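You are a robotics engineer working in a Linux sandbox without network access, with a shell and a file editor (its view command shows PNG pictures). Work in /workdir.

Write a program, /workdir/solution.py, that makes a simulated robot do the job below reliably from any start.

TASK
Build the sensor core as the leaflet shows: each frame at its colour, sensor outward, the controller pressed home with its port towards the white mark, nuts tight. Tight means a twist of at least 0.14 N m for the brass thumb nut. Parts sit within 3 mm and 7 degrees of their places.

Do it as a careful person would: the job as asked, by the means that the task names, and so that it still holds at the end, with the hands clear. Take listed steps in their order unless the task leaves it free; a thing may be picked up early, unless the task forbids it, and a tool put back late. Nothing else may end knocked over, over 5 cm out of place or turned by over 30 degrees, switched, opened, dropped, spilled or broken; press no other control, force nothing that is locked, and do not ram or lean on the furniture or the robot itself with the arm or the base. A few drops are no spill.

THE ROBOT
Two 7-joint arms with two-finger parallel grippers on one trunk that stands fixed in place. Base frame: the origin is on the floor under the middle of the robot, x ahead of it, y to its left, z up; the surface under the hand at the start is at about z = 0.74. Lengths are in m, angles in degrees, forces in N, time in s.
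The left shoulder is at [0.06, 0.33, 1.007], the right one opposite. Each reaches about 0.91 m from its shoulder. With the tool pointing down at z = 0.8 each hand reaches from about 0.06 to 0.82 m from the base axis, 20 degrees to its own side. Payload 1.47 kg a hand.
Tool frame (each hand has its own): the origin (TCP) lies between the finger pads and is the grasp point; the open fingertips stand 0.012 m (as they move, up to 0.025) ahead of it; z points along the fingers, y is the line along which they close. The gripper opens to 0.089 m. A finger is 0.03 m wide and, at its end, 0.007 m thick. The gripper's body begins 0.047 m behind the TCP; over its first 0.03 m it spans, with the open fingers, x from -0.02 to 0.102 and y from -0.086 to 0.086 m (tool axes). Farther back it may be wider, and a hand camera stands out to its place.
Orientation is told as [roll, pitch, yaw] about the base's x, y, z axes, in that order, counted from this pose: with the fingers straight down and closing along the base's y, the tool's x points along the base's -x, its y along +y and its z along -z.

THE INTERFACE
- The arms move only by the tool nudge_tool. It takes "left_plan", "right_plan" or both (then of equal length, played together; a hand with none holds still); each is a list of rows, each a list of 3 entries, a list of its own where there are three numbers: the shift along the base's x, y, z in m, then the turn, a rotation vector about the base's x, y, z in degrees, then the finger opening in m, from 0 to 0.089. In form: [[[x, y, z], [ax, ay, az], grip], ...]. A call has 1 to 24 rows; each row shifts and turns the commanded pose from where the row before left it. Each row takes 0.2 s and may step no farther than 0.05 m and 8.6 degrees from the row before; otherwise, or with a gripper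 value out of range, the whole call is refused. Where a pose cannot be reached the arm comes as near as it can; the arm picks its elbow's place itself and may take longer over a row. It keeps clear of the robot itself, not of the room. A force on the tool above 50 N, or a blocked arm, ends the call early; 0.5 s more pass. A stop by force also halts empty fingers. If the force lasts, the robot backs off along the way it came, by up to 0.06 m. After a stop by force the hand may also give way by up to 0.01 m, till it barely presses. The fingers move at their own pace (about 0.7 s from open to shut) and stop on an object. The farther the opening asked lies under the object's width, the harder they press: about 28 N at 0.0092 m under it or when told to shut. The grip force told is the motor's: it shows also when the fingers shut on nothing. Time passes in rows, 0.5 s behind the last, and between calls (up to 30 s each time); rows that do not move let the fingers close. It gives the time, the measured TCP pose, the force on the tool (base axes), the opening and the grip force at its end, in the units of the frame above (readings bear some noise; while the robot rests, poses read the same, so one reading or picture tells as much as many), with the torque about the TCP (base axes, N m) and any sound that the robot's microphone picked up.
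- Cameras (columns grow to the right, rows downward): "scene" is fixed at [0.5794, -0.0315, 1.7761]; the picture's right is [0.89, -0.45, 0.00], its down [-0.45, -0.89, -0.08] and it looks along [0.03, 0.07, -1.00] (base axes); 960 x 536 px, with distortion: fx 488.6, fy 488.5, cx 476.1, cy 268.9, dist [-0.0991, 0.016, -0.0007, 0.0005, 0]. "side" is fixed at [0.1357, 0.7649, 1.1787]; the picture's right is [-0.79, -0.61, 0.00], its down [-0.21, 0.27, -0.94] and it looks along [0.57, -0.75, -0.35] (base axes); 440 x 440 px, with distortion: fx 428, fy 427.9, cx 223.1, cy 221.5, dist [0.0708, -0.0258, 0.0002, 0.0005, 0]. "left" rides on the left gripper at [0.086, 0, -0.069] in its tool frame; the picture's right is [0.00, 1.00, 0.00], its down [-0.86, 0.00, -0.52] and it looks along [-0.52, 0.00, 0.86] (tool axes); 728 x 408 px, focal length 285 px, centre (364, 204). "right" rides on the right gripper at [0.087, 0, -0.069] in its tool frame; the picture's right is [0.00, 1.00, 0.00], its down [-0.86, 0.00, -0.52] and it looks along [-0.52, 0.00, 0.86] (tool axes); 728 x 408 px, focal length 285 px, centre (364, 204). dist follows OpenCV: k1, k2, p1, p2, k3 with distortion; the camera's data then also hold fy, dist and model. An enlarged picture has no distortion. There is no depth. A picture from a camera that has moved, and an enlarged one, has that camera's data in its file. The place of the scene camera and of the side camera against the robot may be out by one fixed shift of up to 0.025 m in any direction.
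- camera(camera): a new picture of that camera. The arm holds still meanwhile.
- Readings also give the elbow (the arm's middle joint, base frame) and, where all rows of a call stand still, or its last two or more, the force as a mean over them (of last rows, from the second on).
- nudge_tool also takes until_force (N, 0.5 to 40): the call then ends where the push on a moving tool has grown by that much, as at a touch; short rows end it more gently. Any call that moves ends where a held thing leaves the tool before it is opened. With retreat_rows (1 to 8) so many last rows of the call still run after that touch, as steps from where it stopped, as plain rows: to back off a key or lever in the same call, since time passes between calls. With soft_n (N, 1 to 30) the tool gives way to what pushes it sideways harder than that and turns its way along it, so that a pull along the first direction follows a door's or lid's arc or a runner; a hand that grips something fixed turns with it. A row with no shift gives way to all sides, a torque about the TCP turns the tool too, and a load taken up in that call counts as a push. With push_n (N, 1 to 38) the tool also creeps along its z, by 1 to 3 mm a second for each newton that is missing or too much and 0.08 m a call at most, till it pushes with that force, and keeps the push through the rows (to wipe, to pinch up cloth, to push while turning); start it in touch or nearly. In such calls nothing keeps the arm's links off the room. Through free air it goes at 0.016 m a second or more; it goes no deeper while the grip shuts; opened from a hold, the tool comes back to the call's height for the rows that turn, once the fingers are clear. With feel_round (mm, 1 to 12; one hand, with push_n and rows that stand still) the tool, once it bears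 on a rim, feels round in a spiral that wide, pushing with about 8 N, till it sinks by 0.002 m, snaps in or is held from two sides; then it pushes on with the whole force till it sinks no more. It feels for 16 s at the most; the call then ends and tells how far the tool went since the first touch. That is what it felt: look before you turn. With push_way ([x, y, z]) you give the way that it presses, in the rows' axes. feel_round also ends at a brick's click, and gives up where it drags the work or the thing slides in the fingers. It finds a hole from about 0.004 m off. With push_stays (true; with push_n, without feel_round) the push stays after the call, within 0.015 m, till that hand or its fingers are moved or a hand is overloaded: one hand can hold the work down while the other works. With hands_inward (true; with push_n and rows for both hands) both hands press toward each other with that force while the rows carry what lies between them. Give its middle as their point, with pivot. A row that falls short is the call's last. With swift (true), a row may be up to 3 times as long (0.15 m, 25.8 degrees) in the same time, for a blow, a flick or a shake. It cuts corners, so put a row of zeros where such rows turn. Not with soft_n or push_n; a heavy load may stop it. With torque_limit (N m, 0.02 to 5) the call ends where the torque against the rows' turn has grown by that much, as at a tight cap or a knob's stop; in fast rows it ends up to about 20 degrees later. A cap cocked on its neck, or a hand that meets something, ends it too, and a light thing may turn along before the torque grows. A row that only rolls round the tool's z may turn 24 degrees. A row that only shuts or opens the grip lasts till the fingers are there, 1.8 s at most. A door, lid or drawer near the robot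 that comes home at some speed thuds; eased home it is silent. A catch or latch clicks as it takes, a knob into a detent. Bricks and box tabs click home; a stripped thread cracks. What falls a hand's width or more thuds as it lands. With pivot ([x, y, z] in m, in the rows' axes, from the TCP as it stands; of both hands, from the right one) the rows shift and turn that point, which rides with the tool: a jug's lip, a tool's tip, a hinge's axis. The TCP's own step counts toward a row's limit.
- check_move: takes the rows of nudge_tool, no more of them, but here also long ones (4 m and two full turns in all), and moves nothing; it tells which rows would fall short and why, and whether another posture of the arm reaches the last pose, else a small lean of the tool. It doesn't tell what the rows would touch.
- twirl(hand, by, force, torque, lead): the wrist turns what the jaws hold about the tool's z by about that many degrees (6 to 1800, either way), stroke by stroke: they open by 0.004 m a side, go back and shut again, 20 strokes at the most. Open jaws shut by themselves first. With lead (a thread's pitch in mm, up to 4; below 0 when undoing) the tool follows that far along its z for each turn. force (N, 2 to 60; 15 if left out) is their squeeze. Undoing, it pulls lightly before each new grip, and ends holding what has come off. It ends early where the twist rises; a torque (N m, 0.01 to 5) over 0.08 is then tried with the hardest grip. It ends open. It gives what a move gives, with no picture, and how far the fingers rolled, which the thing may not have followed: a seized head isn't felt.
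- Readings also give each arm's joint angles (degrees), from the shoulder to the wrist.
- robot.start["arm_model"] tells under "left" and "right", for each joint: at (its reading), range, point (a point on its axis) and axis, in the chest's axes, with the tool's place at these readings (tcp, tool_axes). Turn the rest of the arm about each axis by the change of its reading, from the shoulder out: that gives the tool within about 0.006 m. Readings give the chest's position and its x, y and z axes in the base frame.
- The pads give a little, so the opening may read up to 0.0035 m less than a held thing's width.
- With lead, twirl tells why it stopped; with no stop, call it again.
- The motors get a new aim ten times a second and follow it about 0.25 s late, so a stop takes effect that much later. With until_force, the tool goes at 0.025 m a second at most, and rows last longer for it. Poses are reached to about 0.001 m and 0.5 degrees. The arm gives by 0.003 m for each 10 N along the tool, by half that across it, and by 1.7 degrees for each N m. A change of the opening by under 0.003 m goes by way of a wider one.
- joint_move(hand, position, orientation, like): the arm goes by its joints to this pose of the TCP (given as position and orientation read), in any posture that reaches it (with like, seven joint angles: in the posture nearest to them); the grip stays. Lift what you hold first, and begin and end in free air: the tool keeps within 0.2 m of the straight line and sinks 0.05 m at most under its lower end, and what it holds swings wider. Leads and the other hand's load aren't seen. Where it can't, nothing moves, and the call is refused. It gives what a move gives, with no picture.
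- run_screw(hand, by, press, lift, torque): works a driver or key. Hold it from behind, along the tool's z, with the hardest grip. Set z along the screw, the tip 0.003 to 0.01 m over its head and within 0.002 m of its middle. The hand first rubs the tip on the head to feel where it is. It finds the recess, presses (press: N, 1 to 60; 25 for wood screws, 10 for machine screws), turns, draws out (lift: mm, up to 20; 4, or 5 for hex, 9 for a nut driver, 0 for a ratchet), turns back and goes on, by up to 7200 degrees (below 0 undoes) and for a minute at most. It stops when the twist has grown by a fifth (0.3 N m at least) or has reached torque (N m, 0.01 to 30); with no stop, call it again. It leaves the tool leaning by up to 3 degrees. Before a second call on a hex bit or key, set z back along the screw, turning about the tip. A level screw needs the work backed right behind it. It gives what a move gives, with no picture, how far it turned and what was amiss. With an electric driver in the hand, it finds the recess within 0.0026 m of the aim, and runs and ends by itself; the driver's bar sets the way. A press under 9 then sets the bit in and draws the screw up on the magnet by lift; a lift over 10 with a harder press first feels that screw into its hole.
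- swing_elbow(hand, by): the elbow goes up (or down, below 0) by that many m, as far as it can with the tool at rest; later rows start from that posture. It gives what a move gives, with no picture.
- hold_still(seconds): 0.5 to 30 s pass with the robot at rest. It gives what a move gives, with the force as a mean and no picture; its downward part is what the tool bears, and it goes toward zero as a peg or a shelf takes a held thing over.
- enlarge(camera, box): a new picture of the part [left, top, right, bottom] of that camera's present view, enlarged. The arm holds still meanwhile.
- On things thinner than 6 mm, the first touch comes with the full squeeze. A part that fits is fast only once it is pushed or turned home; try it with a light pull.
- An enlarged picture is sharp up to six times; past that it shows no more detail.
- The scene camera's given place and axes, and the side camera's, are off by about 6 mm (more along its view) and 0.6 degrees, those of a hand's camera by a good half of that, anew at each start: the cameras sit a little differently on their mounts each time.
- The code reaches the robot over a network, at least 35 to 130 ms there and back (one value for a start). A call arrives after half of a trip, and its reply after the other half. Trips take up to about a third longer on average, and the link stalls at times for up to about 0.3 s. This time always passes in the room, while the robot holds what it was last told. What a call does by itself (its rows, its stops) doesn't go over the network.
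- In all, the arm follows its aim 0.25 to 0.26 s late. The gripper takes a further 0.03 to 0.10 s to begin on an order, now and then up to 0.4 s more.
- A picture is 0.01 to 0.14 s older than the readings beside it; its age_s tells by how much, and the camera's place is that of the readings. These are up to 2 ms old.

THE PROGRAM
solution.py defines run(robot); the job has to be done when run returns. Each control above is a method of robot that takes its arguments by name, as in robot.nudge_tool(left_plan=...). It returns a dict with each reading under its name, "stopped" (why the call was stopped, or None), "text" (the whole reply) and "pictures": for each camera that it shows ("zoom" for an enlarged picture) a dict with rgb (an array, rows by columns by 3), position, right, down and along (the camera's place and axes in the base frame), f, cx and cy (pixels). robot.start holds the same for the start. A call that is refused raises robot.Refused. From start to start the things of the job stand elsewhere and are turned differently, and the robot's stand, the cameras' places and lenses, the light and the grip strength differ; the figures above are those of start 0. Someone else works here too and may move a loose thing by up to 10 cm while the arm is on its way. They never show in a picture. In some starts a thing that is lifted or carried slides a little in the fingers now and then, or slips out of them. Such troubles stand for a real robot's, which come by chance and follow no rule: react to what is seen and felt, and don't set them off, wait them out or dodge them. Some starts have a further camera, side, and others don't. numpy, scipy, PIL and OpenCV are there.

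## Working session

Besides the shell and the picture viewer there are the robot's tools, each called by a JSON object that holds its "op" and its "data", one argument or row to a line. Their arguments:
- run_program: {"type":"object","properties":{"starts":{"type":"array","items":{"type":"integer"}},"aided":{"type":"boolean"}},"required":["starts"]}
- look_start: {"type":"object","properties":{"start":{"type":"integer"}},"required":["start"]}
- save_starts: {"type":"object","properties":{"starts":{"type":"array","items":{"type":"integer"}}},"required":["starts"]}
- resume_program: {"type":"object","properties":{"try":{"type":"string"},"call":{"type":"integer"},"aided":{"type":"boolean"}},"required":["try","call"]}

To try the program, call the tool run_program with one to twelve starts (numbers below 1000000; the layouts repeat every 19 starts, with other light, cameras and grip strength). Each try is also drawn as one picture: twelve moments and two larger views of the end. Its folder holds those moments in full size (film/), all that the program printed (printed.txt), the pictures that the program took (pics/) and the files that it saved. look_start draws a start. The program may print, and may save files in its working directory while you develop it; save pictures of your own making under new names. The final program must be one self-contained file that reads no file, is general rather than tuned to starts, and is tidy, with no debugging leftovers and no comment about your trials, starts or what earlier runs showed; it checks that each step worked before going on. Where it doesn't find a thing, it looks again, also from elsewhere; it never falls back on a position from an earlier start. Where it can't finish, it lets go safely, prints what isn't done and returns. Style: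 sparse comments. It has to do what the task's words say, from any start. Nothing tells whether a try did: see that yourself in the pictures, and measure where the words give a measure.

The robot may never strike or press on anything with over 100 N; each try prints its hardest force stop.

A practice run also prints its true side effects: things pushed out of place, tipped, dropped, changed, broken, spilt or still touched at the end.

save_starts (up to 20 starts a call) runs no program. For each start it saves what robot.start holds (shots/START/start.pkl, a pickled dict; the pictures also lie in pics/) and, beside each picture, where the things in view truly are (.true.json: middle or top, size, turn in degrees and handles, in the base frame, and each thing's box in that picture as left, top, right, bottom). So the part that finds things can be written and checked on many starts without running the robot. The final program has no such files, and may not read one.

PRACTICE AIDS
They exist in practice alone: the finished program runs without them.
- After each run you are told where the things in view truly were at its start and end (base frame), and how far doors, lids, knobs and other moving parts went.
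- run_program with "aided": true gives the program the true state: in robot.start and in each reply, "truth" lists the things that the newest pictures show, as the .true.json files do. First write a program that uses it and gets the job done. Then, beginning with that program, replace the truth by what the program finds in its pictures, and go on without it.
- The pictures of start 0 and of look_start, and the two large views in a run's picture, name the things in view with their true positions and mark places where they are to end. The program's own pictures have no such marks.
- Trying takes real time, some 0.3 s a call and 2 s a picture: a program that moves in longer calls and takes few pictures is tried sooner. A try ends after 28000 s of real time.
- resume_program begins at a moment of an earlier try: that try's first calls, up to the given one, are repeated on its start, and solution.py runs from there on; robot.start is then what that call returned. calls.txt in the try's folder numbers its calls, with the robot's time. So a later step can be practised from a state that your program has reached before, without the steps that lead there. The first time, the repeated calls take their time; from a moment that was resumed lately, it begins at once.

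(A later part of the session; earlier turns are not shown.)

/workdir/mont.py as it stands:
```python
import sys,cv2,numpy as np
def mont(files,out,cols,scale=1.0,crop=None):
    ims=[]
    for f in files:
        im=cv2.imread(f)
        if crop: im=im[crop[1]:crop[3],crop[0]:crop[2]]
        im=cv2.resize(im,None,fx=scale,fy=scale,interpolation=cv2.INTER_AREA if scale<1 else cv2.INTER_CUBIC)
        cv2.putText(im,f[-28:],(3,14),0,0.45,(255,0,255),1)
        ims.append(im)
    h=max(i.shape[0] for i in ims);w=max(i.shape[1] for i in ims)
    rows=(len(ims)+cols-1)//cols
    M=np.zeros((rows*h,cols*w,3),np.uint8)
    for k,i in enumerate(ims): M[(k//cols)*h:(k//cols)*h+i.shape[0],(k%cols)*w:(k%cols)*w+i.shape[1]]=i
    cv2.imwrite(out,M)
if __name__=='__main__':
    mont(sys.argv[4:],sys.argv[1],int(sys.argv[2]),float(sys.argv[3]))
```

```bash
cd /workdir && cat src/g_hands.py src/h_build.py dbg.py mk
```

```text
# ---------------------------------------------------------------- handling things

SPARE, RELEASE = 14 * MM, 8 * MM


@dataclass(eq=False)
class Grasp:
    """`held` is the thing's pose in the tool frame."""
    arm: Arm
    pinch: Pinch
    held: np.ndarray
    cost: float


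def lean_of(T):
    return between(T[:3, 2], -EZ)


def upturn(kind, T):
    """By how many degrees a thing is tipped from the way it should stand."""
    return between(T[2, :3], kind.rests[0][2, :3])


def hand_points(T, opening):
    points = apply(T, hand_shape(round(opening / MM)).skin)
    return points[points[:, 2] < TABLE + 0.16]


class Handler(Bench):
    """Picks things up and puts them down."""

    def __init__(self, robot):
        super().__init__(robot)
        self.tried = []

    def in_reach(self, arm, T, height):
        return arm.reaches(T) and arm.reaches(lifted(T, height))

    def grasps(self, thing):
        """The ways in which a hand can reach round the thing as it lies."""
        for pinch, flip, lean in product(thing.kind.pinches, (1, -1), (0, 10, -10, 20, -20, 30, -30, 45, -45, 60, -60)):
            y = flip * thing.T[:3, :3] @ pinch.across
            if abs(y[2]) > 0.15:
                continue
            z = rot(y * lean) @ unit(y * y[2] - EZ)
            x = np.cross(y, z)
            for share, aside in product((1, 0.55), (0, 5, -5, 10, -10)):
                tips = apply(thing.T, np.array(pinch.centre) * MM) + (z * pinch.depth * share + x * aside) * MM
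                T = pose(np.c_[x, y, z], tips - z * fingertip(pinch.width * MM))
                if apply(T, hand_shape(round(pinch.width)).corners)[:, 2].min() < TABLE + 0.0015:
                    continue
                cost = abs(lean) + 40 * (1 - share) + 2 * abs(aside) + 8 * (pinch is thing.kind.pinches[-1] and thing.kind is DECK)
                for arm in self.arms:
                    if self.in_reach(arm, T, 0.13):
                        yield Grasp(arm, pinch, inv(T) @ thing.T, cost + 40 * arm.stretch(T))

    def room(self, thing, grasp):
        """The open hand's distance from the other things, or -1 if it would be on the thing itself."""
        T, opening = thing.T @ inv(grasp.held), grasp.pinch.width * MM + SPARE
        points = hand_points(T, opening)
        if thing.kind.shape.gap(apply(inv(thing.T), points)) < 0.001:
            return -1
        return self.clearance(points, thing)

    def target(self, arm, thing, pinch, held, step):
        """The best of the part's like seats for a hand that holds it so, with its cost; or None."""
        options = []
        for seat in step.seats():
            T = self.core.T @ seat @ inv(held)
            lean = lean_of(T)
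            if lean < step.lean + 1 and self.in_reach(arm, T, 0.135):
                options.append((2 * lean + abs(arm.wrist(T) - 170) / 30 + 40 * arm.stretch(T), seat, T))
        for cost, seat, T in sorted(options, key=lambda option: option[0]):
            if self.clearance(hand_points(T, pinch.width * MM + RELEASE), thing) > 0.001:
                return cost, seat
        return None

    def laying(self, kind, pinch, held):
        """The best way to lay down a thing held so: the cost, and the tool's pose over the origin."""
        options, hand = [], hand_shape(round(pinch.width))
        upright = np.degrees(np.arctan2(*(held[:3, :3] @ kind.rests[0][2, :3])[[0, 2]] * (1, -1)))
        for lean in (*range(-30, 66, 5), np.clip(upright, -30, 65)):
            T = pose(rot(-EY * lean) @ DOWN)
            part = T @ held
            low = apply(part, kind.shape.corners)[:, 2].min()
            fall = max(0, low + 0.0015 - apply(T, hand.corners)[:, 2].min())
            off, rest = min(((between(part[2, :3], rest[2, :3]), rest) for rest in kind.stable), key=lambda o: o[0])
            if fall < 0.004 and off < kind.tipping(rest):
                cost = abs(lean) / 2 + 2 * off + 8000 * fall + 3 * upturn(kind, rest)
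                options.append((cost, shifted(T, (*-apply(part, kind.shape.middle)[:2], TABLE + fall - low))))
        return min(options, key=lambda option: option[0], default=None)

    def choose(self, thing, step):
        """A grasp that takes the thing to its seat, or else to where it can be gripped anew."""
        grasps, best = sorted(self.grasps(thing), key=lambda grasp: grasp.cost), (np.inf, None)
        for direct in (True, False):
            for grasp in grasps:
                if grasp.cost + (0 if direct else 100) >= best[0]:
                    break
                onward = (self.target(grasp.arm, thing, grasp.pinch, grasp.held, step) if direct
                          else self.laying(thing.kind, grasp.pinch, grasp.held))
                if onward is None:
                    continue
                cost = grasp.cost + onward[0] + (0 if direct else 100)
                cost += 25 * sum(np.abs(grasp.held - held).max() < 0.1 for held in self.tried)
                if cost < best[0] and (room := self.room(thing, grasp)) > 0.0015:
                    best = min(best, (cost + 4000 * max(0, 0.008 - room), grasp), key=lambda option: option[0])
        if best[1] is None:
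            raise Trouble(f"the {thing.kind.name} cannot be gripped where it lies")
        note("grasp", best[1].arm.name, round(best[0]), best[1].pinch, thing.T @ inv(best[1].held), len(grasps))  #dbg
        self.tried.append(best[1].held)
        return best[1]

    def pick(self, thing, grasp):
        arm, pinch = grasp.arm, grasp.pinch
        self.park(self.other(arm))
        self.rise(arm)
        arm.fingers(pinch.width * MM + SPARE)
        self.travel(arm, self.above_all(arm, thing.T @ inv(grasp.held)))
        view = arm.view(around(thing.corners, 0.008))
        now = judged(thing.kind, thing.T, [view], self.near(thing.middle, 0.1, thing), (1, 1, 0.05, 0.02, 0.02, 0.5))
        note("before pick", now, (now.middle - thing.middle) * 1e3)  #dbg
        snap("pick", [view], [now])  #dbg
        if now.score < 0.25:
            raise Trouble(f"the {thing.kind.name} is no longer where it was")
        thing.T = now.T
        goal, tips = thing.T @ inv(grasp.held), EZ * fingertip(pinch.width * MM)
        over = thing.corners[:, 2].max() + 0.006 - apply(goal, arm.hand[0].corners)[:, 2].min()
        over = min(over, 0.03)
        stopped = arm.move(lifted(goal, over), step=0.01, until_force=8)
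        if not stopped:
            arm.settle(lifted(goal, over), tips, 0.001)
            stopped = arm.steer(*arm.miss(lifted(goal, 0.001), tips), tips, int(over / 0.003) + 1, until_force=6)
        if stopped and arm.miss(goal, tips)[0][2] < -0.002:
            raise Trouble(f"the fingers met something beside the {thing.kind.name}")
        arm.settle(goal, tips)
        note("at grasp", *arm.miss(goal, tips), arm.force)  #dbg
        arm.fingers(0)
        note("gripped", arm.gap * 1e3, arm.force)  #dbg
        if not -0.0045 < arm.gap - pinch.width * MM < 0.003 or arm.gap < 0.0006:
            raise Trouble(f"the fingers did not close on the {thing.kind.name}")
        held = inv(arm.T) @ thing.T
        across, centre = held[:3, :3] @ pinch.across, apply(held, np.array(pinch.centre) * MM)
        held = turned(held, np.degrees(np.cross(across, EY * np.sign(across[1]))), centre)
        arm.load, arm.pinch, arm.held = thing, pinch, shifted(held, -EY * centre[1])

    def check_hold(self, arm):
        arm.load.T = arm.T @ arm.held
        if arm.gap < max(0.0006, arm.pinch.width * MM - 0.005):
            raise Trouble(f"the {arm.load.kind.name} slipped out of the fingers")

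    def lift(self, arm):
        if arm.move(lifted(arm.aim, 0.025), step=0.005, until_force=25):
            self.check_hold(arm)
            raise Trouble(f"the {arm.load.kind.name} does not come free")
        self.rise(arm)
        note("lifted", arm.gap * 1e3, arm.force)  #dbg
        self.check_hold(arm)

    def release(self, arm):
        arm.load.T = arm.T @ arm.held
        arm.load = None
        arm.fingers(arm.pinch.width * MM + RELEASE)
        arm.move(lifted(arm.aim, 0.03), step=0.008)
        self.rise(arm)

    def lower(self, arm, goal):
        """Brings a held thing down on to the table and lets go."""
        self.travel(arm, lifted(goal, 0.015))
        self.check_hold(arm)
        arm.settle(lifted(goal, 0.015), within=0.0015)
        arm.steer(-EZ * 0.018, np.zeros(3), np.zeros(3), 12, until_force=4)
        note("laid", *arm.miss(goal, np.zeros(3)), arm.force)  #dbg
        self.release(arm)

    def set_down(self, arm, step):
        """Lays the held thing on a free spot from which it can go to its seat."""
        thing = arm.load
        laying = self.laying(thing.kind, arm.pinch, arm.held)
        if laying is None:
            raise Trouble(f"the {thing.kind.name} cannot be laid down")
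        options = []
        for x, y in product(np.arange(0.36, 0.68, 0.02), np.arange(-0.36, 0.37, 0.02)):
            spot = np.array([x, y, TABLE + 0.005])
            room = self.clearance(spot + grid(thing.kind.shape.radius + 0.015, 0.008), thing)
            if room > 0.004:
                far = max(norm(other.shoulder - spot) for other in self.arms)
                options.append((norm(spot - thing.middle) + 3 * max(0, far - 0.66) - 6 * room, x, y))
        for _, x, y in sorted(options)[:80]:
            azimuth = heading((x, y, 0) - arm.shoulder)
            for wrist in (90, 60, 120, 270, 240, 300, 180, 35):
                T = pose(rz(azimuth + arm.side * wrist), (x, y, 0)) @ laying[1]
                if self.in_reach(arm, T, 0.13) and self.clearance(hand_points(T, arm.gap + SPARE), thing) > 0.012:
                    return self.lower(arm, T)
        raise Trouble(f"there is no room to lay the {thing.kind.name} down")

    def place_core(self, arm):
        """Brings the base to where the hands can build on it, unless it stands there."""
        core = self.core
        supplies = [[t.middle for t in self.things if t.kind in kinds and not t.seated] for kinds in ([POSTS], FRAMES.values())]

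        def fault(T):
            rods = apply(T, np.c_[RODS, [0] * 4] * MM)
            able = [a for a in self.arms if np.linalg.norm((rods - a.shoulder)[:, :2], axis=1).max() < 0.675]
            for group in supplies:
                if not any(all(norm((p - a.shoulder)[:2]) < 0.69 for p in group) for a in able):
                    return np.inf
            return 0.12 * (2 - len(able))

        if fault(core.T) == 0:
            return
        options, foot = [(fault(core.T), None)], np.c_[np.array(list(product(np.linspace(-0.07, 0.07, 15), repeat=2))), [0.006] * 225]
        for x, y, turn in product(np.arange(0.38, 0.62, 0.01), np.arange(-0.2, 0.21, 0.01), (0, 20, -20, 40, -40)):
            T = pose(rz(turn) @ core.T[:3, :3], (x, y, core.T[2, 3]))
            cost = fault(T) + 0.3 * norm(T[:3, 3] - core.T[:3, 3]) + abs(turn) / 4000 + 0.02
            if cost < options[0][0]:
                options.append((cost, T))
        best = options[0]
        for cost, T in sorted(options[1:], key=lambda option: option[0]):
            if cost >= best[0]:
                break
            room = self.clearance(apply(T, foot), core)
            if room > 0.008 and cost + 3 * (0.03 - room) < best[0]:
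                best = cost + 3 * (0.03 - room), T
        note("core to", best)  #dbg
        if best[1] is None:
            if best[0] == np.inf:
                raise Trouble("there is no free place within reach for the base")
            return
        for grasp in sorted(self.grasps(core), key=lambda grasp: grasp.cost + 100 * (grasp.arm is not arm)):
            if self.in_reach(grasp.arm, best[1] @ inv(grasp.held), 0.13) and self.room(core, grasp) > 0.002:
                self.pick(core, grasp)
                self.lift(grasp.arm)
                return self.lower(grasp.arm, best[1] @ inv(grasp.arm.held))
        raise Trouble("the base cannot be gripped where it stands")

# ---------------------------------------------------------------- building

class Builder(Handler):
    def watch(self, arm, thing, zoom):
        """A view of the core from the side, by the hand that is not at work."""
        eye, point, options = self.other(arm), thing.middle, []
        for azimuth, slant in product(range(50, 171, 15), (50, 62)):
            T = stance(point, eye.side * azimuth, 0.38, slant, 27)
            if eye.reaches(T) and (self.above_all(eye, T) == T).all():
                flat = abs(towards(eye.side * azimuth) @ arm.T[:3, 1])
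                options.append((abs(azimuth - 100) / 90 + abs(slant - 62) / 100 + abs(flat - 0.75), T))
        if not options:
            return []
        T = min(options, key=lambda option: option[0])[1]
        if norm(eye.T[:3, 3] - T[:3, 3]) > 0.06:
            eye.fingers(OPEN)
            self.travel(eye, T)
        view = eye.view(zoom)
        view.hiders.append(arm.hand)
        return [view]

    def measure_core(self, views, thing):
        hiders = self.near(self.core.middle, 0.15, self.core)
        found = judged(BASE, self.core.T, views, hiders, reaches=(2.5, 1.6, 1.0, 0.6, 0.4))
        if found.score < 0.5:
            found = refined(BASE, self.core.T, views, 0.012, range(-8, 9, 2), hiders)
        note("core", found, (found.middle - self.core.middle) * 1e3)  #dbg
        if found.score < 0.4:
            raise Trouble("the base is no longer where it was")
        self.move_core(found.T)

    def inspect(self, arm):
        """Measures the held thing and the core from both hands."""
        thing, shape = arm.load, arm.load.kind.shape
        self.check_hold(arm)
        zoom = np.vstack([around(thing.corners, 0.01), self.core.corners])
        views = [arm.view(zoom), *self.watch(arm, thing, zoom)]
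        self.check_hold(arm)
        self.measure_core(views, thing)
        hiders, axes = self.near(thing.middle, 0.15, thing), arm.T[:3, :3]
        pivot = apply(thing.T, np.array(arm.pinch.centre) * MM)
        fine = np.degrees(0.002 / shape.radius)
        poses = [turned(thing.T, axes[:, 1] * a, pivot) for a in np.arange(-6, 7) * min(fine, 4)]
        starts = [thing.T] + [T for _, T in sweep(shape, poses, views, grid(0.012, 0.001, axes[:, 0], axes[:, 2]), 0.001, hiders, 2)]
        score, T = max((fit(shape, T, views, (3, 0.4, 3, 1, 4, 1), axes, pivot, hiders) for T in starts), key=lambda f: f[0])
        note("in hand", round(score, 2), apply(inv(arm.T), apply(T, np.array(arm.pinch.centre) * MM)) * 1e3 - apply(inv(arm.T), pivot) * 1e3, rotvec(T[:3, :3] @ thing.T[:3, :3].T) @ axes)  #dbg
        snap("held", views, [Thing(thing.kind, T), self.core])  #dbg
        if score < 0.35:
            raise Trouble(f"the {thing.kind.name} cannot be made out in the fingers")
        thing.T, arm.held = T, inv(arm.T) @ T

    def feel_in(self, arm, goal, foot, entry, deep):
        """Lowers a part from just above its fit till it is `deep` into it, sliding about where it bears on the rim."""
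        tare, misses = arm.force, 0
        for _ in range(60):
            shift, turn = arm.miss(goal, foot)
            push = arm.force - tare
            depth = entry + shift[2]
            note("  feel", round(depth * 1e3, 1), shift[:2] * -1e3, turn, push)  #dbg
            if depth > deep:
                return
            if push[2] > 2.5:
                misses += 1
            aside = 0.35 * MM * np.sqrt(max(0, misses - 3)) * towards(137.5 * misses)
            sink = -1.2 * MM if push[2] < 2.5 else 0 if push[2] < 6 else MM
            arm.steer((0.8 * (shift + aside) + 0.1 * MM * push) * (1, 1, 0) + EZ * sink, turn, foot)
            self.check_hold(arm)
        raise Trouble(f"the {arm.load.kind.name} does not go in")

    def slide_home(self, arm, goal, foot, press):
        """Follows the fit down, giving way sideways, till the part bears on its seat."""
        tare = arm.force
        for _ in range(30):
            shift, turn = arm.miss(goal, foot)
            push = arm.force - tare
            note("  slide", round(shift[2] * 1e3, 1), shift[:2] * -1e3, turn, push)  #dbg
            if push[2] > press or shift[2] > 0.004:
                return
            down = np.clip(-shift[2] - 0.002, 0.0015, 0.012)
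            arm.steer((0.5 * shift + 0.12 * MM * push) * (1, 1, 0) - EZ * down, turn, foot, int(down / 0.003) + 1,
                      until_force=press + 4)
            self.check_hold(arm)

    def insert(self, arm, step, seat):
        thing, entry = arm.load, step.entry * MM
        self.travel(arm, lifted(self.core.T @ seat @ inv(arm.held), entry + 0.014))
        self.inspect(arm)
        goal = self.core.T @ seat @ inv(arm.held)
        foot = apply(arm.held, (0, -0.03, 0) if thing.kind in FRAMES.values() else np.zeros(3))
        arm.steer(*arm.miss(lifted(goal, entry + 0.003), foot), foot, 4, until_force=6)
        arm.settle(lifted(goal, entry + 0.002), foot)
        if thing.kind is NUT:
            return self.screw(arm, goal, foot, entry)
        self.feel_in(arm, goal, foot, entry, min(0.003, entry - 0.001))
        self.slide_home(arm, goal, foot, 20 if thing.kind is CONTROLLER else 6)
        note("home", arm.readings["text"].split("sound")[1:])  #dbg
        self.release(arm)

    def screw(self, arm, goal, foot, entry):
        raise Lost("nuts")

    def confirm(self, arm, thing, seat):
        """Whether the thing is seen to sit on its seat."""
        zoom = np.vstack([around(thing.corners, 0.01), self.core.corners])
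        views = [arm.view(zoom), *self.watch(arm, thing, zoom)]
        self.measure_core(views, thing)
        home, hiders = self.core.T @ seat, self.near(thing.middle, 0.15, thing)
        found = max((judged(thing.kind, T, views, hiders, (2, 2, 2, 3, 3, 3)) for T in (home, thing.T)), key=lambda t: t.score)
        thing.T = found.T
        off = inv(home) @ found.T
        note("confirm", found, off[:3, 3] * 1e3, rotvec(off[:3, :3]))  #dbg
        snap("confirm", views, [found, self.core])  #dbg
        return found.score > 0.35 and norm(off[:3, 3]) < 0.002 and norm(rotvec(off[:3, :3])) < 5

    def install(self, step):
        self.tried = []
        for _ in range(3):
            thing = self.find(step.kind)
            grasp = self.choose(thing, step)
            arm = grasp.arm
            self.pick(thing, grasp)
            self.lift(arm)
            target = self.target(arm, thing, arm.pinch, arm.held, step)
            if target is None:
                self.set_down(arm, step)
                continue
            self.insert(arm, step, target[1])
            self.confirm(arm, thing, target[1])
            thing.seated = True
            return

    def build(self):
        arm = self.survey()
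        self.sort_frames()
        self.place_core(arm)
        self.calibrate(self.other(arm))
        for step in STEPS:
            note("==== step", step.kind.name)  #dbg
            self.install(step)


def run(robot):
    builder = Builder(robot)
    begin(builder)  #dbg
    try:
        builder.build()
    except (Trouble, Lost) as trouble:
        print("Not done:", trouble)

# ---- debugging
import pickle, time, os
_D = {"b": None, "n": 0, "t0": time.time()}
def _f(w):
    if isinstance(w, Thing): return f"<{w.kind.name} {_f(w.T)} s{w.score:.2f}>"
    if isinstance(w, np.ndarray) and w.shape == (4, 4):
        t = np.degrees(np.arccos(np.clip(w[2, 2], -1, 1)))
        return f"({w[0,3]*1e3:.1f},{w[1,3]*1e3:.1f},{w[2,3]*1e3:.1f}|{heading(w[:3,0]):.1f}" + (f" t{t:.1f})" if t > .05 else ")")
    if isinstance(w, np.ndarray): return "[" + " ".join(f"{v:.1f}" if abs(v) > 1 else f"{v:.2f}" for v in w.ravel()) + "]"
    if isinstance(w, (list, tuple)): return "[" + " ".join(map(_f, w)) + "]"
    if isinstance(w, Pinch): return f"w{w.width}"
    if isinstance(w, float): return f"{w:.3g}"
    return str(w)
def note(*words):
    b = _D["b"]
    with open("log.txt", "a") as f:
        f.write((f"{b.arms[0].readings['time']:.0f} #{_D['calls']} " if b else "") + " ".join(map(_f, words)) + "\n")
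def keep(tag, **data):
    _D["n"] += 1
    pickle.dump(data, open(f"k{_D['n']:03d}_{tag}.pkl", "wb"))
def snap(tag, views, things, others=()):
    _D["n"] += 1
    ims = []
    for v in views:
        im = (255 * (v.rgb[..., ::-1] / 255.) ** .75).astype(np.uint8)
        for group, col in ((others, (0, 255, 255)), (things, (255, 0, 255))):
            for t in group:
                hid = [o.body for o in _D["b"].things if o.kind is not t.kind or norm(o.middle - t.middle) > .025]
                for p in v.outline(*t.body, hid, 250)[1]: cv2.circle(im, tuple(((p - .5) * 16).astype(int)), 12, col, -1, cv2.LINE_AA, 4)
        ims.append(im)
    cv2.imwrite(f"k{_D['n']:03d}_{tag}.jpg", np.hstack(ims) if len(ims) < 3 else np.vstack([np.hstack(ims[:3]), np.hstack(ims[3:])]), [1, 88])
    data = dict(views=[dict(jpg=cv2.imencode(".jpg", v.rgb, [1, 96, 7, 0x111111])[1], f=v.f, cx=v.centre[0], cy=v.centre[1], camera=v.camera,
                            hiders=[(s.solids, T) for s, T in v.hiders]) for v in views],
                things=[(t.kind.name, t.T) for t in things], world=[(t.kind.name, t.T, t.seated, t.measured) for t in _D["b"].things])
    pickle.dump(data, open(f"k{_D['n']:03d}_{tag}.pkl", "wb"))
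    note(f"  snap k{_D['n']:03d}_{tag}")
class _Count:
    def __init__(s, r): s._r = r
    def __getattr__(s, k):
        a = getattr(s._r, k)
        if k in ("start", "Refused"): return a
        def g(**kw):
            _D["calls"] += 1
            r = a(**kw)
            for key in r:
                if "sound" in key or "heard" in key: note("SOUND", key, r[key])
            return r
        return g
def begin(b):
    _D["b"], _D["calls"] = b, 0
    b.robot = _Count(b.robot)
    for a in b.arms: a.robot = b.robot
#!/bin/bash
# ./mk: development build; ./mk final: the clean program
cd /workdir
if [ "$1" = final ]; then cat src/[a-y]_*.py | grep -v '#dbg' > solution.py
else cat src/[a-y]_*.py dbg.py $1 > solution.py; fi
python3 -m py_compile solution.py && python3 -m pyflakes solution.py 2>/dev/null | head
```

```bash
cd /workdir && cat dev.py truth.py; cat runs/011_start3/log.txt; ls runs/011_start3; cat runs/011_start7/log.txt; ls runs/011_start7
```

```text
import glob,pickle,inspect,time
for f in sorted(glob.glob('/workdir/src/[a-y]_*.py')): exec(compile(open(f).read(),f,'exec'))
exec(open('/workdir/dbg.py').read())
def note(*w): print(*map(_f,w))
def snap(*a): pass
np.set_printoptions(suppress=True,linewidth=170,precision=3)
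def given(pic,off=0):
    u,_,vt=np.linalg.svd(np.array([pic['right'],pic['down'],pic['along']]).T)
    return pose(u@vt,np.array(pic['position'])-off)
def draw(view,items,crop=True,scale=1,hiders=(),size=None):
    im=(255*(view.rgb[...,::-1]/255.)**.7).astype(np.uint8);us=[]
    for sh,T in items:
        _,u,n,_=view.outline(sh,T,hiders);us.append(u)
    U=np.vstack(us) if us else np.zeros((0,2))
    x0=y0=0
    if crop and len(U):
        x0,y0=np.maximum(U.min(0)-25,0).astype(int);x1,y1=(U.max(0)+25).astype(int);im=im[y0:y1,x0:x1]
    if size: scale=min(size[0]/im.shape[1],size[1]/im.shape[0])
    im=cv2.resize(im,None,fx=scale,fy=scale,interpolation=cv2.INTER_CUBIC)
    for p in U: cv2.circle(im,tuple((((p-[x0,y0])*scale-.5)*16).astype(int)),16,(255,0,255),-1,cv2.LINE_AA,4)
    return im
def tile(ims,out,cols):
    h=max(i.shape[0] for i in ims);w=max(i.shape[1] for i in ims)
    M=np.zeros((((len(ims)+cols-1)//cols)*h,cols*w,3),np.uint8)
    for k,i in enumerate(ims): M[(k//cols)*h:(k//cols)*h+i.shape[0],(k%cols)*w:(k%cols)*w+i.shape[1]]=i
    cv2.imwrite(out,M)
def show(T): return f"{np.round(T[:3,3]*1e3,2)} yaw {heading(T[:3,0]):.2f} z {np.round(T[:3,2],3)}"
def dims(builder,sets,free,reaches=(1.2,.8,.5,.4,.3),**fixed):
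    """sets: list of [T,views,play]; fits named dimensions"""
    par={k:v.default for k,v in inspect.signature(builder).parameters.items()};par.update(fixed);p0=dict(par)
    for reach in np.array(reaches)*MM:
        sh=builder(**par);D=[(builder(**{**par,k:par[k]+1e-4}).table[:,:3]-sh.table[:,:3])/1e-4 for k in free]
        rows=[];ns=len(sets)
        for i,(T,views,play) in enumerate(sets):
            for v in views:
                P,N,o,w=v.match(sh,T,reach);loc=apply(inv(T),P)
                ix=((loc[:,None]-sh.table[None,:,:3])**2).sum(-1).argmin(1)
                J=np.zeros((len(P),6*ns));J[:,6*i:6*i+6]=twist_rows(P,N,T[:3,3],np.eye(3))
                rows.append(np.c_[J,np.array([((d[ix]@T[:3,:3].T)*N).sum(1) for d in D]).T,o,w])
        rows=np.vstack(rows)
        st=np.r_[np.concatenate([1/(np.array(s[2],float)*[MM,MM,MM,1,1,1])**2 for s in sets]),np.ones(len(free))*.25]
        x=robust_solve(rows[:,:-2],rows[:,-2],rows[:,-1],reach,st,np.r_[np.zeros(6*ns),[par[k]-p0[k] for k in free]])
        for i,s in enumerate(sets): s[0]=twisted(s[0],x[6*i:6*i+6],s[0][:3,3],np.eye(3))
        for k,d in zip(free,x[6*ns:]): par[k]+=d
    print(builder.__name__,{k:round(float(par[k]),2) for k in free})
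    return builder(**par),par
def V(d): return View(d,d['camera'].copy())
def multi(pairs,views,reaches=(5,3,2,1.2,.8,.5)):
    """mount calibration from several level things"""
    n=len(pairs);st=1/np.array([0.02,0.02,0.002,0.5,0.5,10]*n+[.005]*3+[.6]*3)**2
    g=[v.camera for v in views];x=np.zeros(6*n+6);now=[T for _,T in pairs]
    for reach in np.array(reaches)*MM:
        rows=[]
        for i,(sh,T) in enumerate(pairs):
            for v in views:
                P,N,o,w=v.match(sh,now[i],reach,[(pairs[j][0],now[j]) for j in range(n) if j!=i])
                J=np.zeros((len(P),6*n));J[:,6*i:6*i+6]=twist_rows(P,N,T[:3,3],np.eye(3))
                rows.append(np.c_[J,-twist_rows(P,N,v.eye,v.camera[:3,:3]),o,w])
        rows=np.vstack(rows);x=x+robust_solve(rows[:,:-2],rows[:,-2],rows[:,-1],reach,st,x)
        now=[twisted(T,x[6*i:6*i+6],T[:3,3],np.eye(3)) for i,(_,T) in enumerate(pairs)];m=pose(rot(x[-3:]),x[-6:-3])
        for v,c in zip(views,g): v.camera=c@m
    return m,now
from truth import truth
def scene_view(s):
    p=pickle.load(open(f'/workdir/shots/{s}/start.pkl','rb'))['pictures']['scene']
    K=np.array([[p['f'],0,p['cx']-.5],[0,p.get('fy',p['f']),p['cy']-.5],[0,0,1]])
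    K2=np.array([[2*p['f'],0,2*p['cx']-.5],[0,2*p['f'],2*p['cy']-.5],[0,0,1]]);h,w=p['rgb'].shape[:2]
    m=cv2.initUndistortRectifyMap(K,np.array(p.get('dist',[0]*5),float),None,K2,(2*w,2*h),cv2.CV_32FC1)
    return View(dict(rgb=cv2.remap(p['rgb'],*m,cv2.INTER_CUBIC),f=2*p['f'],cx=2*p['cx'],cy=2*p['cy']),given(p))
def true_pose(t):
    c=np.array(t['centre'])*1e3;n=t['name']
    if 'sensor' in n: return n.split()[0],at(*c,t['yaw'])@pose(rot(EX*90))
    k={'core base':'base','black corner post':'post','orange battery pack':'battery','drive motor':'motor','green deck board':'deck','top frame':'top','brass thumb nut':'nut'}[n]
    return k,at(c[0],c[1],t['foot_top_z'][0]*1e3,t['yaw'])
import json,glob
def truth(s):
    out={}
    for f in sorted(glob.glob(f'/workdir/shots/{s}/pics/*.true.json')):
        d=json.load(open(f))
        for t in (d if isinstance(d,list) else d.get('things',d)):
            out[(t['name'],tuple(t['centre']))]=t
    return list(out.values())
if __name__=='__main__':
    ab={'core base':'B','yellow sensor frame':'Y','blue sensor frame':'Bl','orange battery pack':'bat','drive motor':'mot','green deck board':'dk','top frame':'top','brass thumb nut':'n','black corner post':'p'}
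    for s in range(19):
        L=[];np_=0
        for t in truth(s):
            n=ab.get(t['name'])
            if n is None:
                if 'sensor frame' in t['name']: continue
                n=t['name']
            if n=='p':
                np_+=1
                if np_>1: continue
            c=t['centre'];L.append(f"{n}({c[0]*100:.0f},{c[1]*100:.0f}"+(f",z{c[2]*1000-740:.0f}" if n=='n' else '')+(f"|{t['yaw']:.0f}" if n not in('n','Bl','top') else '')+(f" T{t['tilt']}" if t['tilt']>3 else '')+")")
        print(s,' '.join(L))
8 #8 noticed <base (405.6,130.5,740.0|-78.5) s0.80>
8 #8 noticed <stand (537.9,-155.3,740.0|-2.7) s0.69>
8 #8 noticed <rack (493.9,343.5,740.0|177.8) s0.70>
8 #8 noticed <deck (718.9,-125.5,750.0|-85.9) s0.90>
8 #8 noticed <battery (464.3,1.0,740.0|-116.4) s0.84>
8 #8 noticed <motor (541.9,78.2,740.0|122.3) s0.75>
8 #8 noticed <controller (641.4,-4.9,740.0|69.3) s0.72>
8 #8 noticed <nut (537.6,-306.0,740.0|0.0) s0.88>
8 #8 noticed <nut (404.3,-108.1,740.0|0.1) s0.88>
8 #8 noticed <nut (339.2,-73.2,740.0|0.5) s0.87>
8 #8 noticed <nut (400.4,-326.5,740.0|-0.1) s0.87>
8 #8   snap k002_survey
44 #29 calibrated left (0.1,1.0,0.6|0.5 t0.1) (420.1,125.3,741.6|-79.7) [0.85 0.72 0.27 0.16 0.14 0.22]
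44 #29   snap k003_calib
76 #51 calibrated left (-2.8,-5.0,6.6|-0.5 t0.5) (419.3,124.1,733.1|-78.5) [0.81 0.74 0.19 0.18 0.29 0.27]
76 #51   snap k004_calib
110 #73 calibrated left (-0.4,-3.5,1.8|0.0 t0.6) (419.9,123.7,732.9|-78.9 t0.1) [0.38 0.47 0.30 0.27 0.24 0.14]
110 #73   snap k005_calib
calls.txt
film
film.png
k001_overview.pkl
k002_survey.jpg
k002_survey.pkl
k003_calib.jpg
k003_calib.pkl
k004_calib.jpg
k004_calib.pkl
k005_calib.jpg
k005_calib.pkl
log.txt
pics
printed.txt
solution.py
8 #8 noticed <base (680.8,5.5,740.0|-107.2) s0.72>
8 #8 noticed <stand (626.3,-289.0,740.0|0.1) s0.61>
8 #8 noticed <rack (548.6,199.1,740.0|1.2) s0.70>
8 #8 noticed <top frame (734.0,240.1,740.0|64.8) s0.69>
8 #8 noticed <deck (813.2,-302.0,750.0|-69.0) s0.86>
8 #8 noticed <battery (585.4,-482.4,740.0|-94.6) s0.77>
8 #8 noticed <motor (752.1,-185.8,740.0|-97.7) s0.73>
8 #8 noticed <controller (823.9,-73.3,740.0|-176.0) s0.75>
8 #8 noticed <nut (473.5,-228.5,740.0|-0.0) s0.90>
8 #8 noticed <nut (581.8,-275.8,740.0|0.7) s0.89>
8 #8 noticed <nut (556.6,-125.7,740.0|-0.0) s0.79>
8 #8 noticed <nut (468.7,-135.3,740.0|-0.0) s0.78>
8 #8   snap k002_survey
52 #30 calibrated left (1.3,-3.2,3.5|0.3 t0.1) (685.5,14.5,738.8|-106.2) [0.86 0.81 0.82 0.83 0.81 0.78]
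52 #30   snap k003_calib
66 #37 frames [<blue frame (557.8,138.1,784.8|-178.3 t89.2) s0.60> <green frame (556.2,182.3,785.2|-178.1 t88.7) s0.60> <red frame (554.9,226.3,785.4|-178.1 t88.4) s0.60> <yellow frame (553.4,270.3,785.4|-177.9 t88.6) s0.60>] [[0.00 0.00 0.36 0.00] [0.00 0.21 0.00 0.00] [0.00 0.00 0.00 0.52] [0.59 0.00 0.00 0.00]]
66 #37   snap k004_frames
66 #37 core to [0.0571 (570.0,0.0,738.8|-106.2)]
73 #41 before pick <base (685.5,14.5,738.8|-106.2) s0.90> [0.00 0.05 0.02]
73 #41   snap k005_pick
82 #46 at grasp [-0.00 -0.00 0.00] [-0.17 -0.15 -0.01] [0.10 -0.10 0.20]
84 #47 gripped 7.1 [-0.40 0.00 0.10]
88 #49 lifted 7.2 [0.30 -0.70 -7.1]
99 #53 stop left stopped in row 12 (left hand): the force on the tool changed by as much as was asked; the commanded pose now lies on the row's line, as far along as the tool got [-0.50 0.10 -6.0]
99 #53 laid [-0.00 -0.00 -0.00] [0.14 -0.15 0.22] [-0.50 0.10 -6.0]
144 #80 calibrated right (-0.8,1.3,-3.8|-0.3 t0.3) (570.9,0.8,739.6|-106.3 t0.2) [0.84 0.77 0.82 0.81 0.81 0.77]
144 #80   snap k006_calib
144 #80 ==== step battery
154 #84   snap k007_wide
158 #87 located <battery (596.7,-459.9,739.9|-92.5 t2.8) s0.80> from [<battery (596.0,-459.6,740.0|-92.5) s0.77>] was <battery (590.0,-473.4,740.0|-94.6) s0.77>
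158 #87   snap k008_close
158 #87 grasp right 41 w27.4 (595.3,-459.7,770.3|87.5 t177.3) 92
164 #91 before pick <battery (597.0,-460.0,739.9|-92.8 t2.8) s0.86> [0.30 -0.13 -0.00]
164 #91   snap k009_pick
173 #96 at grasp [0.00 0.00 0.00] [-0.20 -0.03 0.13] [-0.10 -0.20 -0.20]
174 #97 gripped 28.4 [-0.90 -0.10 0.00]
177 #99 lifted 28.4 [0.60 0.40 0.20]
196 #107 core <base (571.1,0.6,739.6|-106.3 t0.2) s0.80> [0.21 -0.16 -0.05]
196 #107 in hand 0.72 [-0.94 0.26 1.0] [0.60 0.66 -0.37]
196 #107   snap k010_held
198 #108   feel -2.2 [-0.37 0.52] [-0.36 0.01 -0.07] [0.00 0.00 0.00]
199 #109   feel -1.5 [-0.49 0.14] [0.14 -0.04 -0.07] [1.1 -1.9 -1.3]
199 #110   feel 0 [0.62 -1.1] [0.05 -0.01 -0.07] [0.20 -1.5 -0.50]
200 #111   feel 1.3 [-0.58 -0.50] [0.05 -0.01 -0.17] [0.70 0.10 -1.3]
201 #112   feel 2.5 [0.31 -0.66] [0.14 -0.04 -0.07] [0.60 -1.3 0.50]
201 #112   slide -0.8 [0.31 -0.66] [0.14 -0.04 -0.07] [0.00 0.00 0.00]
202 #113   slide 0.6 [0.49 -0.61] [0.24 -0.07 -0.17] [-0.90 -2.0 -0.10]
202 #114   slide 0.8 [0.61 -0.56] [0.14 -0.04 -0.17] [-1.8 -2.8 0.90]
203 #115   slide 0.9 [0.64 -0.58] [0.01 0.21 -0.17] [0.30 -1.7 2.1]
204 #116   slide 1.1 [0.81 -0.55] [-0.06 0.33 -0.17] [-0.80 -3.7 6.4]
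204 #116 home []
211 #123 core <base (571.0,0.8,739.6|-106.3 t0.2) s0.83> [-0.11 0.20 -0.04]
211 #123 confirm <battery (553.6,6.4,747.1|-106.1 t1.1) s0.81> [-0.39 0.72 -0.96] [0.56 -0.87 0.20]
211 #123   snap k011_confirm
211 #123 ==== step motor
221 #127   snap k012_wide
233 #131 located <motor (756.3,-170.8,739.6|82.9 t0.4) s0.53> from [<motor (756.3,-170.6,740.0|82.6) s0.55> <motor (756.3,-170.6,740.0|-97.3) s0.55> <motor (809.2,-286.5,740.0|-68.3) s0.31>] was <motor (756.7,-176.8,740.0|-97.7) s0.73>
233 #131   snap k013_close
233 #131 grasp right 76 w34.8 (753.1,-170.3,770.9|-7.1 t170.0) 72
240 #135 before pick <motor (756.5,-170.5,739.6|83.0) s0.69> [0.20 0.14 -0.00]
240 #135   snap k014_pick
248 #139 at grasp [0.00 -0.00 0.00] [0.13 0.29 -0.02] [0.80 0.20 0.10]
249 #140 gripped 34.8 [0.60 0.60 -0.30]
253 #142 lifted 34.8 [-0.50 0.10 -0.70]
269 #150 core <base (571.0,0.7,739.5|-106.4 t0.2) s0.81> [-0.06 -0.13 -0.02]
269 #150 in hand 0.6 [-0.63 0.14 0.72] [0.11 -0.47 -0.05]
269 #150   snap k015_held
273 #153   feel -1.9 [-0.06 0.01] [-0.21 -0.22 -0.11] [0.00 0.00 0.00]
274 #154   feel -1.9 [-1.2 0.21] [-0.21 -0.22 -0.11] [0.40 0.40 0.00]
274 #155   feel -0.6 [0.04 -0.19] [-0.21 -0.22 -0.11] [1.1 0.30 -0.30]
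275 #156   feel 0.4 [0.04 1.1] [-0.21 -0.22 -0.11] [0.50 0.40 -0.80]
276 #157   feel 1.6 [-0.06 0.81] [-0.21 -0.22 -0.11] [1.00 -0.30 -0.20]
277 #158   feel 3.1 [0.14 -0.29] [-0.21 -0.22 -0.11] [1.4 0.00 -0.90]
277 #158   slide -0.2 [0.14 -0.29] [-0.21 -0.22 -0.11] [0.00 0.00 0.00]
277 #159   slide 0.8 [-0.25 -0.53] [-0.31 -0.19 -0.13] [-1.3 1.8 2.6]
278 #160   slide 1.2 [-0.16 -0.49] [-0.21 -0.22 -0.11] [-1.2 1.2 3.3]
279 #161   slide 1.2 [0.02 -0.35] [-0.12 -0.25 0.01] [-3.8 -0.50 7.6]
279 #161 home []
285 #168 core <base (570.9,0.4,739.5|-106.6 t0.2) s0.82> [-0.11 -0.31 -0.01]
285 #168 confirm <motor (589.8,-5.9,746.8|73.6 t0.4) s0.55> [-0.64 -0.41 -1.2] [-0.36 0.20 0.21]
285 #168   snap k016_confirm
285 #168 ==== step deck
297 #172   snap k017_wide
307 #176 located <deck (817.2,-282.9,749.5|-68.4 t0.1) s0.88> from [<deck (816.7,-282.7,750.0|-68.3) s0.85>] was <deck (816.7,-282.3,750.0|-68.1) s0.86>
307 #176   snap k018_close
calls.txt
film
film.png
k001_overview.pkl
k002_survey.jpg
k002_survey.pkl
k003_calib.jpg
k003_calib.pkl
k004_frames.jpg
k004_frames.pkl
k005_pick.jpg
k005_pick.pkl
k006_calib.jpg
k006_calib.pkl
k007_wide.jpg
k007_wide.pkl
k008_close.jpg
k008_close.pkl
k009_pick.jpg
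k009_pick.pkl
k010_held.jpg
k010_held.pkl
k011_confirm.jpg
k011_confirm.pkl
k012_wide.jpg
k012_wide.pkl
k013_close.jpg
k013_close.pkl
k014_pick.jpg
k014_pick.pkl
k015_held.jpg
k015_held.pkl
k016_confirm.jpg
k016_confirm.pkl
k017_wide.jpg
k017_wide.pkl
k018_close.jpg
k018_close.pkl
log.txt
pics
printed.txt
solution.py
```

```bash
cd /workdir && python3 mont.py v/a.jpg 1 0.7 runs/011_start3/k003_calib.jpg && cat runs/011_start3/printed.txt && python3 truth.py
```

```text
Not done: the left camera does not agree with itself
0 B(62,12|-177) Y(59,37|11) Bl(61,24) p(66,-10|-90) bat(65,-1|-163) mot(77,44|158) dk(77,-17|-90) top(78,29) n(42,-3,z6) n(47,-8,z6) n(58,-23,z10 T45)
1 B(59,-11|-79) Y(42,21|26) Bl(48,9) p(46,-17|-98) bat(42,-2|81) mot(62,1|-180) dk(70,-34|-94) top(62,20) n(41,-16,z14) n(61,-22,z6) n(40,-26,z14)
2 B(54,10|-38) Y(50,36|-1) Bl(49,22) p(61,-10|-89) bat(74,8|-20) mot(71,-8|-171) dk(74,-17|-62) top(73,36) n(47,-6,z6) n(51,-18,z6 T180) n(49,-24,z6)
3 B(42,12|-79) Y(51,40|-2) Bl(51,27) p(58,-9|-93) bat(48,-0|-117) mot(56,7|-57) dk(73,-13|-86) top(64,35) n(42,-11,z6) n(36,-8,z6) n(42,-33,z6)
4 B(48,7|-154) Y(59,35|-28) Bl(52,24) p(62,-8|-89) bat(70,-28|-177) mot(70,21|177) dk(76,-10|-62) top(72,31) n(41,-10,z6) n(47,-20,z6) n(54,-18,z10 T48)
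5 B(41,14|65) Y(45,42|21) Bl(50,30) p(53,-7|-96) bat(70,-3|131) mot(74,21|159) dk(68,-14|-115) top(67,36) n(71,15,z6) n(54,0,z6) n(46,-8,z14)
6 B(62,-3|97) Y(44,25|35) Bl(51,14) p(63,-23|-93) bat(42,-1|156) mot(66,27|161) dk(76,-28|-59) top(73,15) n(57,-14,z6) n(40,-16,z6) n(57,-32,z14)
7 B(69,2|-106) Y(55,27|2) Bl(56,14) p(66,-20|-90) bat(60,-46|-93) mot(76,-17|83) dk(82,-28|-68) top(74,25) n(56,-11,z6) n(48,-12,z6) n(59,-26,z14)
8 B(44,8|137) Y(45,38|-26) Bl(39,26) p(57,-4|-86) bat(72,-3|-39) mot(55,51|-77) dk(69,-14|-64) top(65,30) n(41,-12,z6) n(39,-5,z6) n(54,-14,z14)
9 B(57,8|17) Y(60,35|-16) Bl(56,22) p(63,-15|-87) bat(77,16|-41) mot(58,47|88) dk(72,-15|-86) top(74,34) n(68,-1,z6) n(59,-13,z14) n(39,-14,z6)
10 B(57,7|176) Y(45,38|9) Bl(47,25) p(59,-11|-99) bat(75,-26|147) mot(44,11|-175) dk(70,-13|-120) top(66,26) n(42,-11,z6) n(42,-5,z6) n(52,-20,z14)
11 B(42,6|-80) Y(52,36|-11) Bl(50,23) p(53,-15|-111) bat(74,-21|-101) mot(60,-3|-169) dk(62,-24|-109) top(69,21) n(60,-12,z6) n(47,-16,z14) n(45,-22,z14)
12 B(60,2|-87) Y(49,34|21) Bl(54,22) p(61,-15|-90) bat(47,-2|172) mot(71,-14|-64) dk(76,-23|-101) top(72,25) n(38,-9,z6) n(53,-24,z10 T53) n(50,-16,z6)
13 B(50,4|-132) Y(50,36|6) Bl(51,23) p(58,-12|-86) bat(66,-34|-48) mot(71,-10|21) dk(70,-21|-106) top(64,27) n(36,-1,z6) n(45,-15,z6) n(55,-20,z14)
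14 B(50,16|50) Y(59,42|-32) Bl(52,30) p(62,-6|-81) bat(68,9|6) mot(75,31|165) dk(76,-13|-103) top(74,41) n(46,-1,z6) n(59,-14,z14) n(43,-7,z6)
15 B(52,12|-117) Y(52,38|4) Bl(53,25) p(57,-14|-83) bat(34,-4|4) mot(66,20|63) dk(66,-16|-74) top(68,44) n(39,9,z6) n(52,-1,z6) n(59,-4,z6)
16 B(50,-9|43) Y(46,21|31) Bl(53,10) p(49,-25|-90) bat(64,-1|172) mot(68,-16|142) dk(68,-31|-96) top(69,24) n(58,-29,z6) n(44,-30,z14) n(59,-34,z6)
17 B(51,12|-147) Y(54,37|0) Bl(54,24) p(57,-9|-92) bat(71,-6|90) mot(46,43|-114) dk(68,-17|-116) top(66,36) n(54,0,z6) n(38,-4,z6) n(39,-15,z6)
18 B(50,3|-55) Y(46,35|3) Bl(47,22) p(56,-12|-89) bat(71,-5|-32) mot(57,17|-153) dk(71,-24|-91) top(64,32) n(49,-12,z14) n(31,-7,z6) n(32,-22,z6)
```

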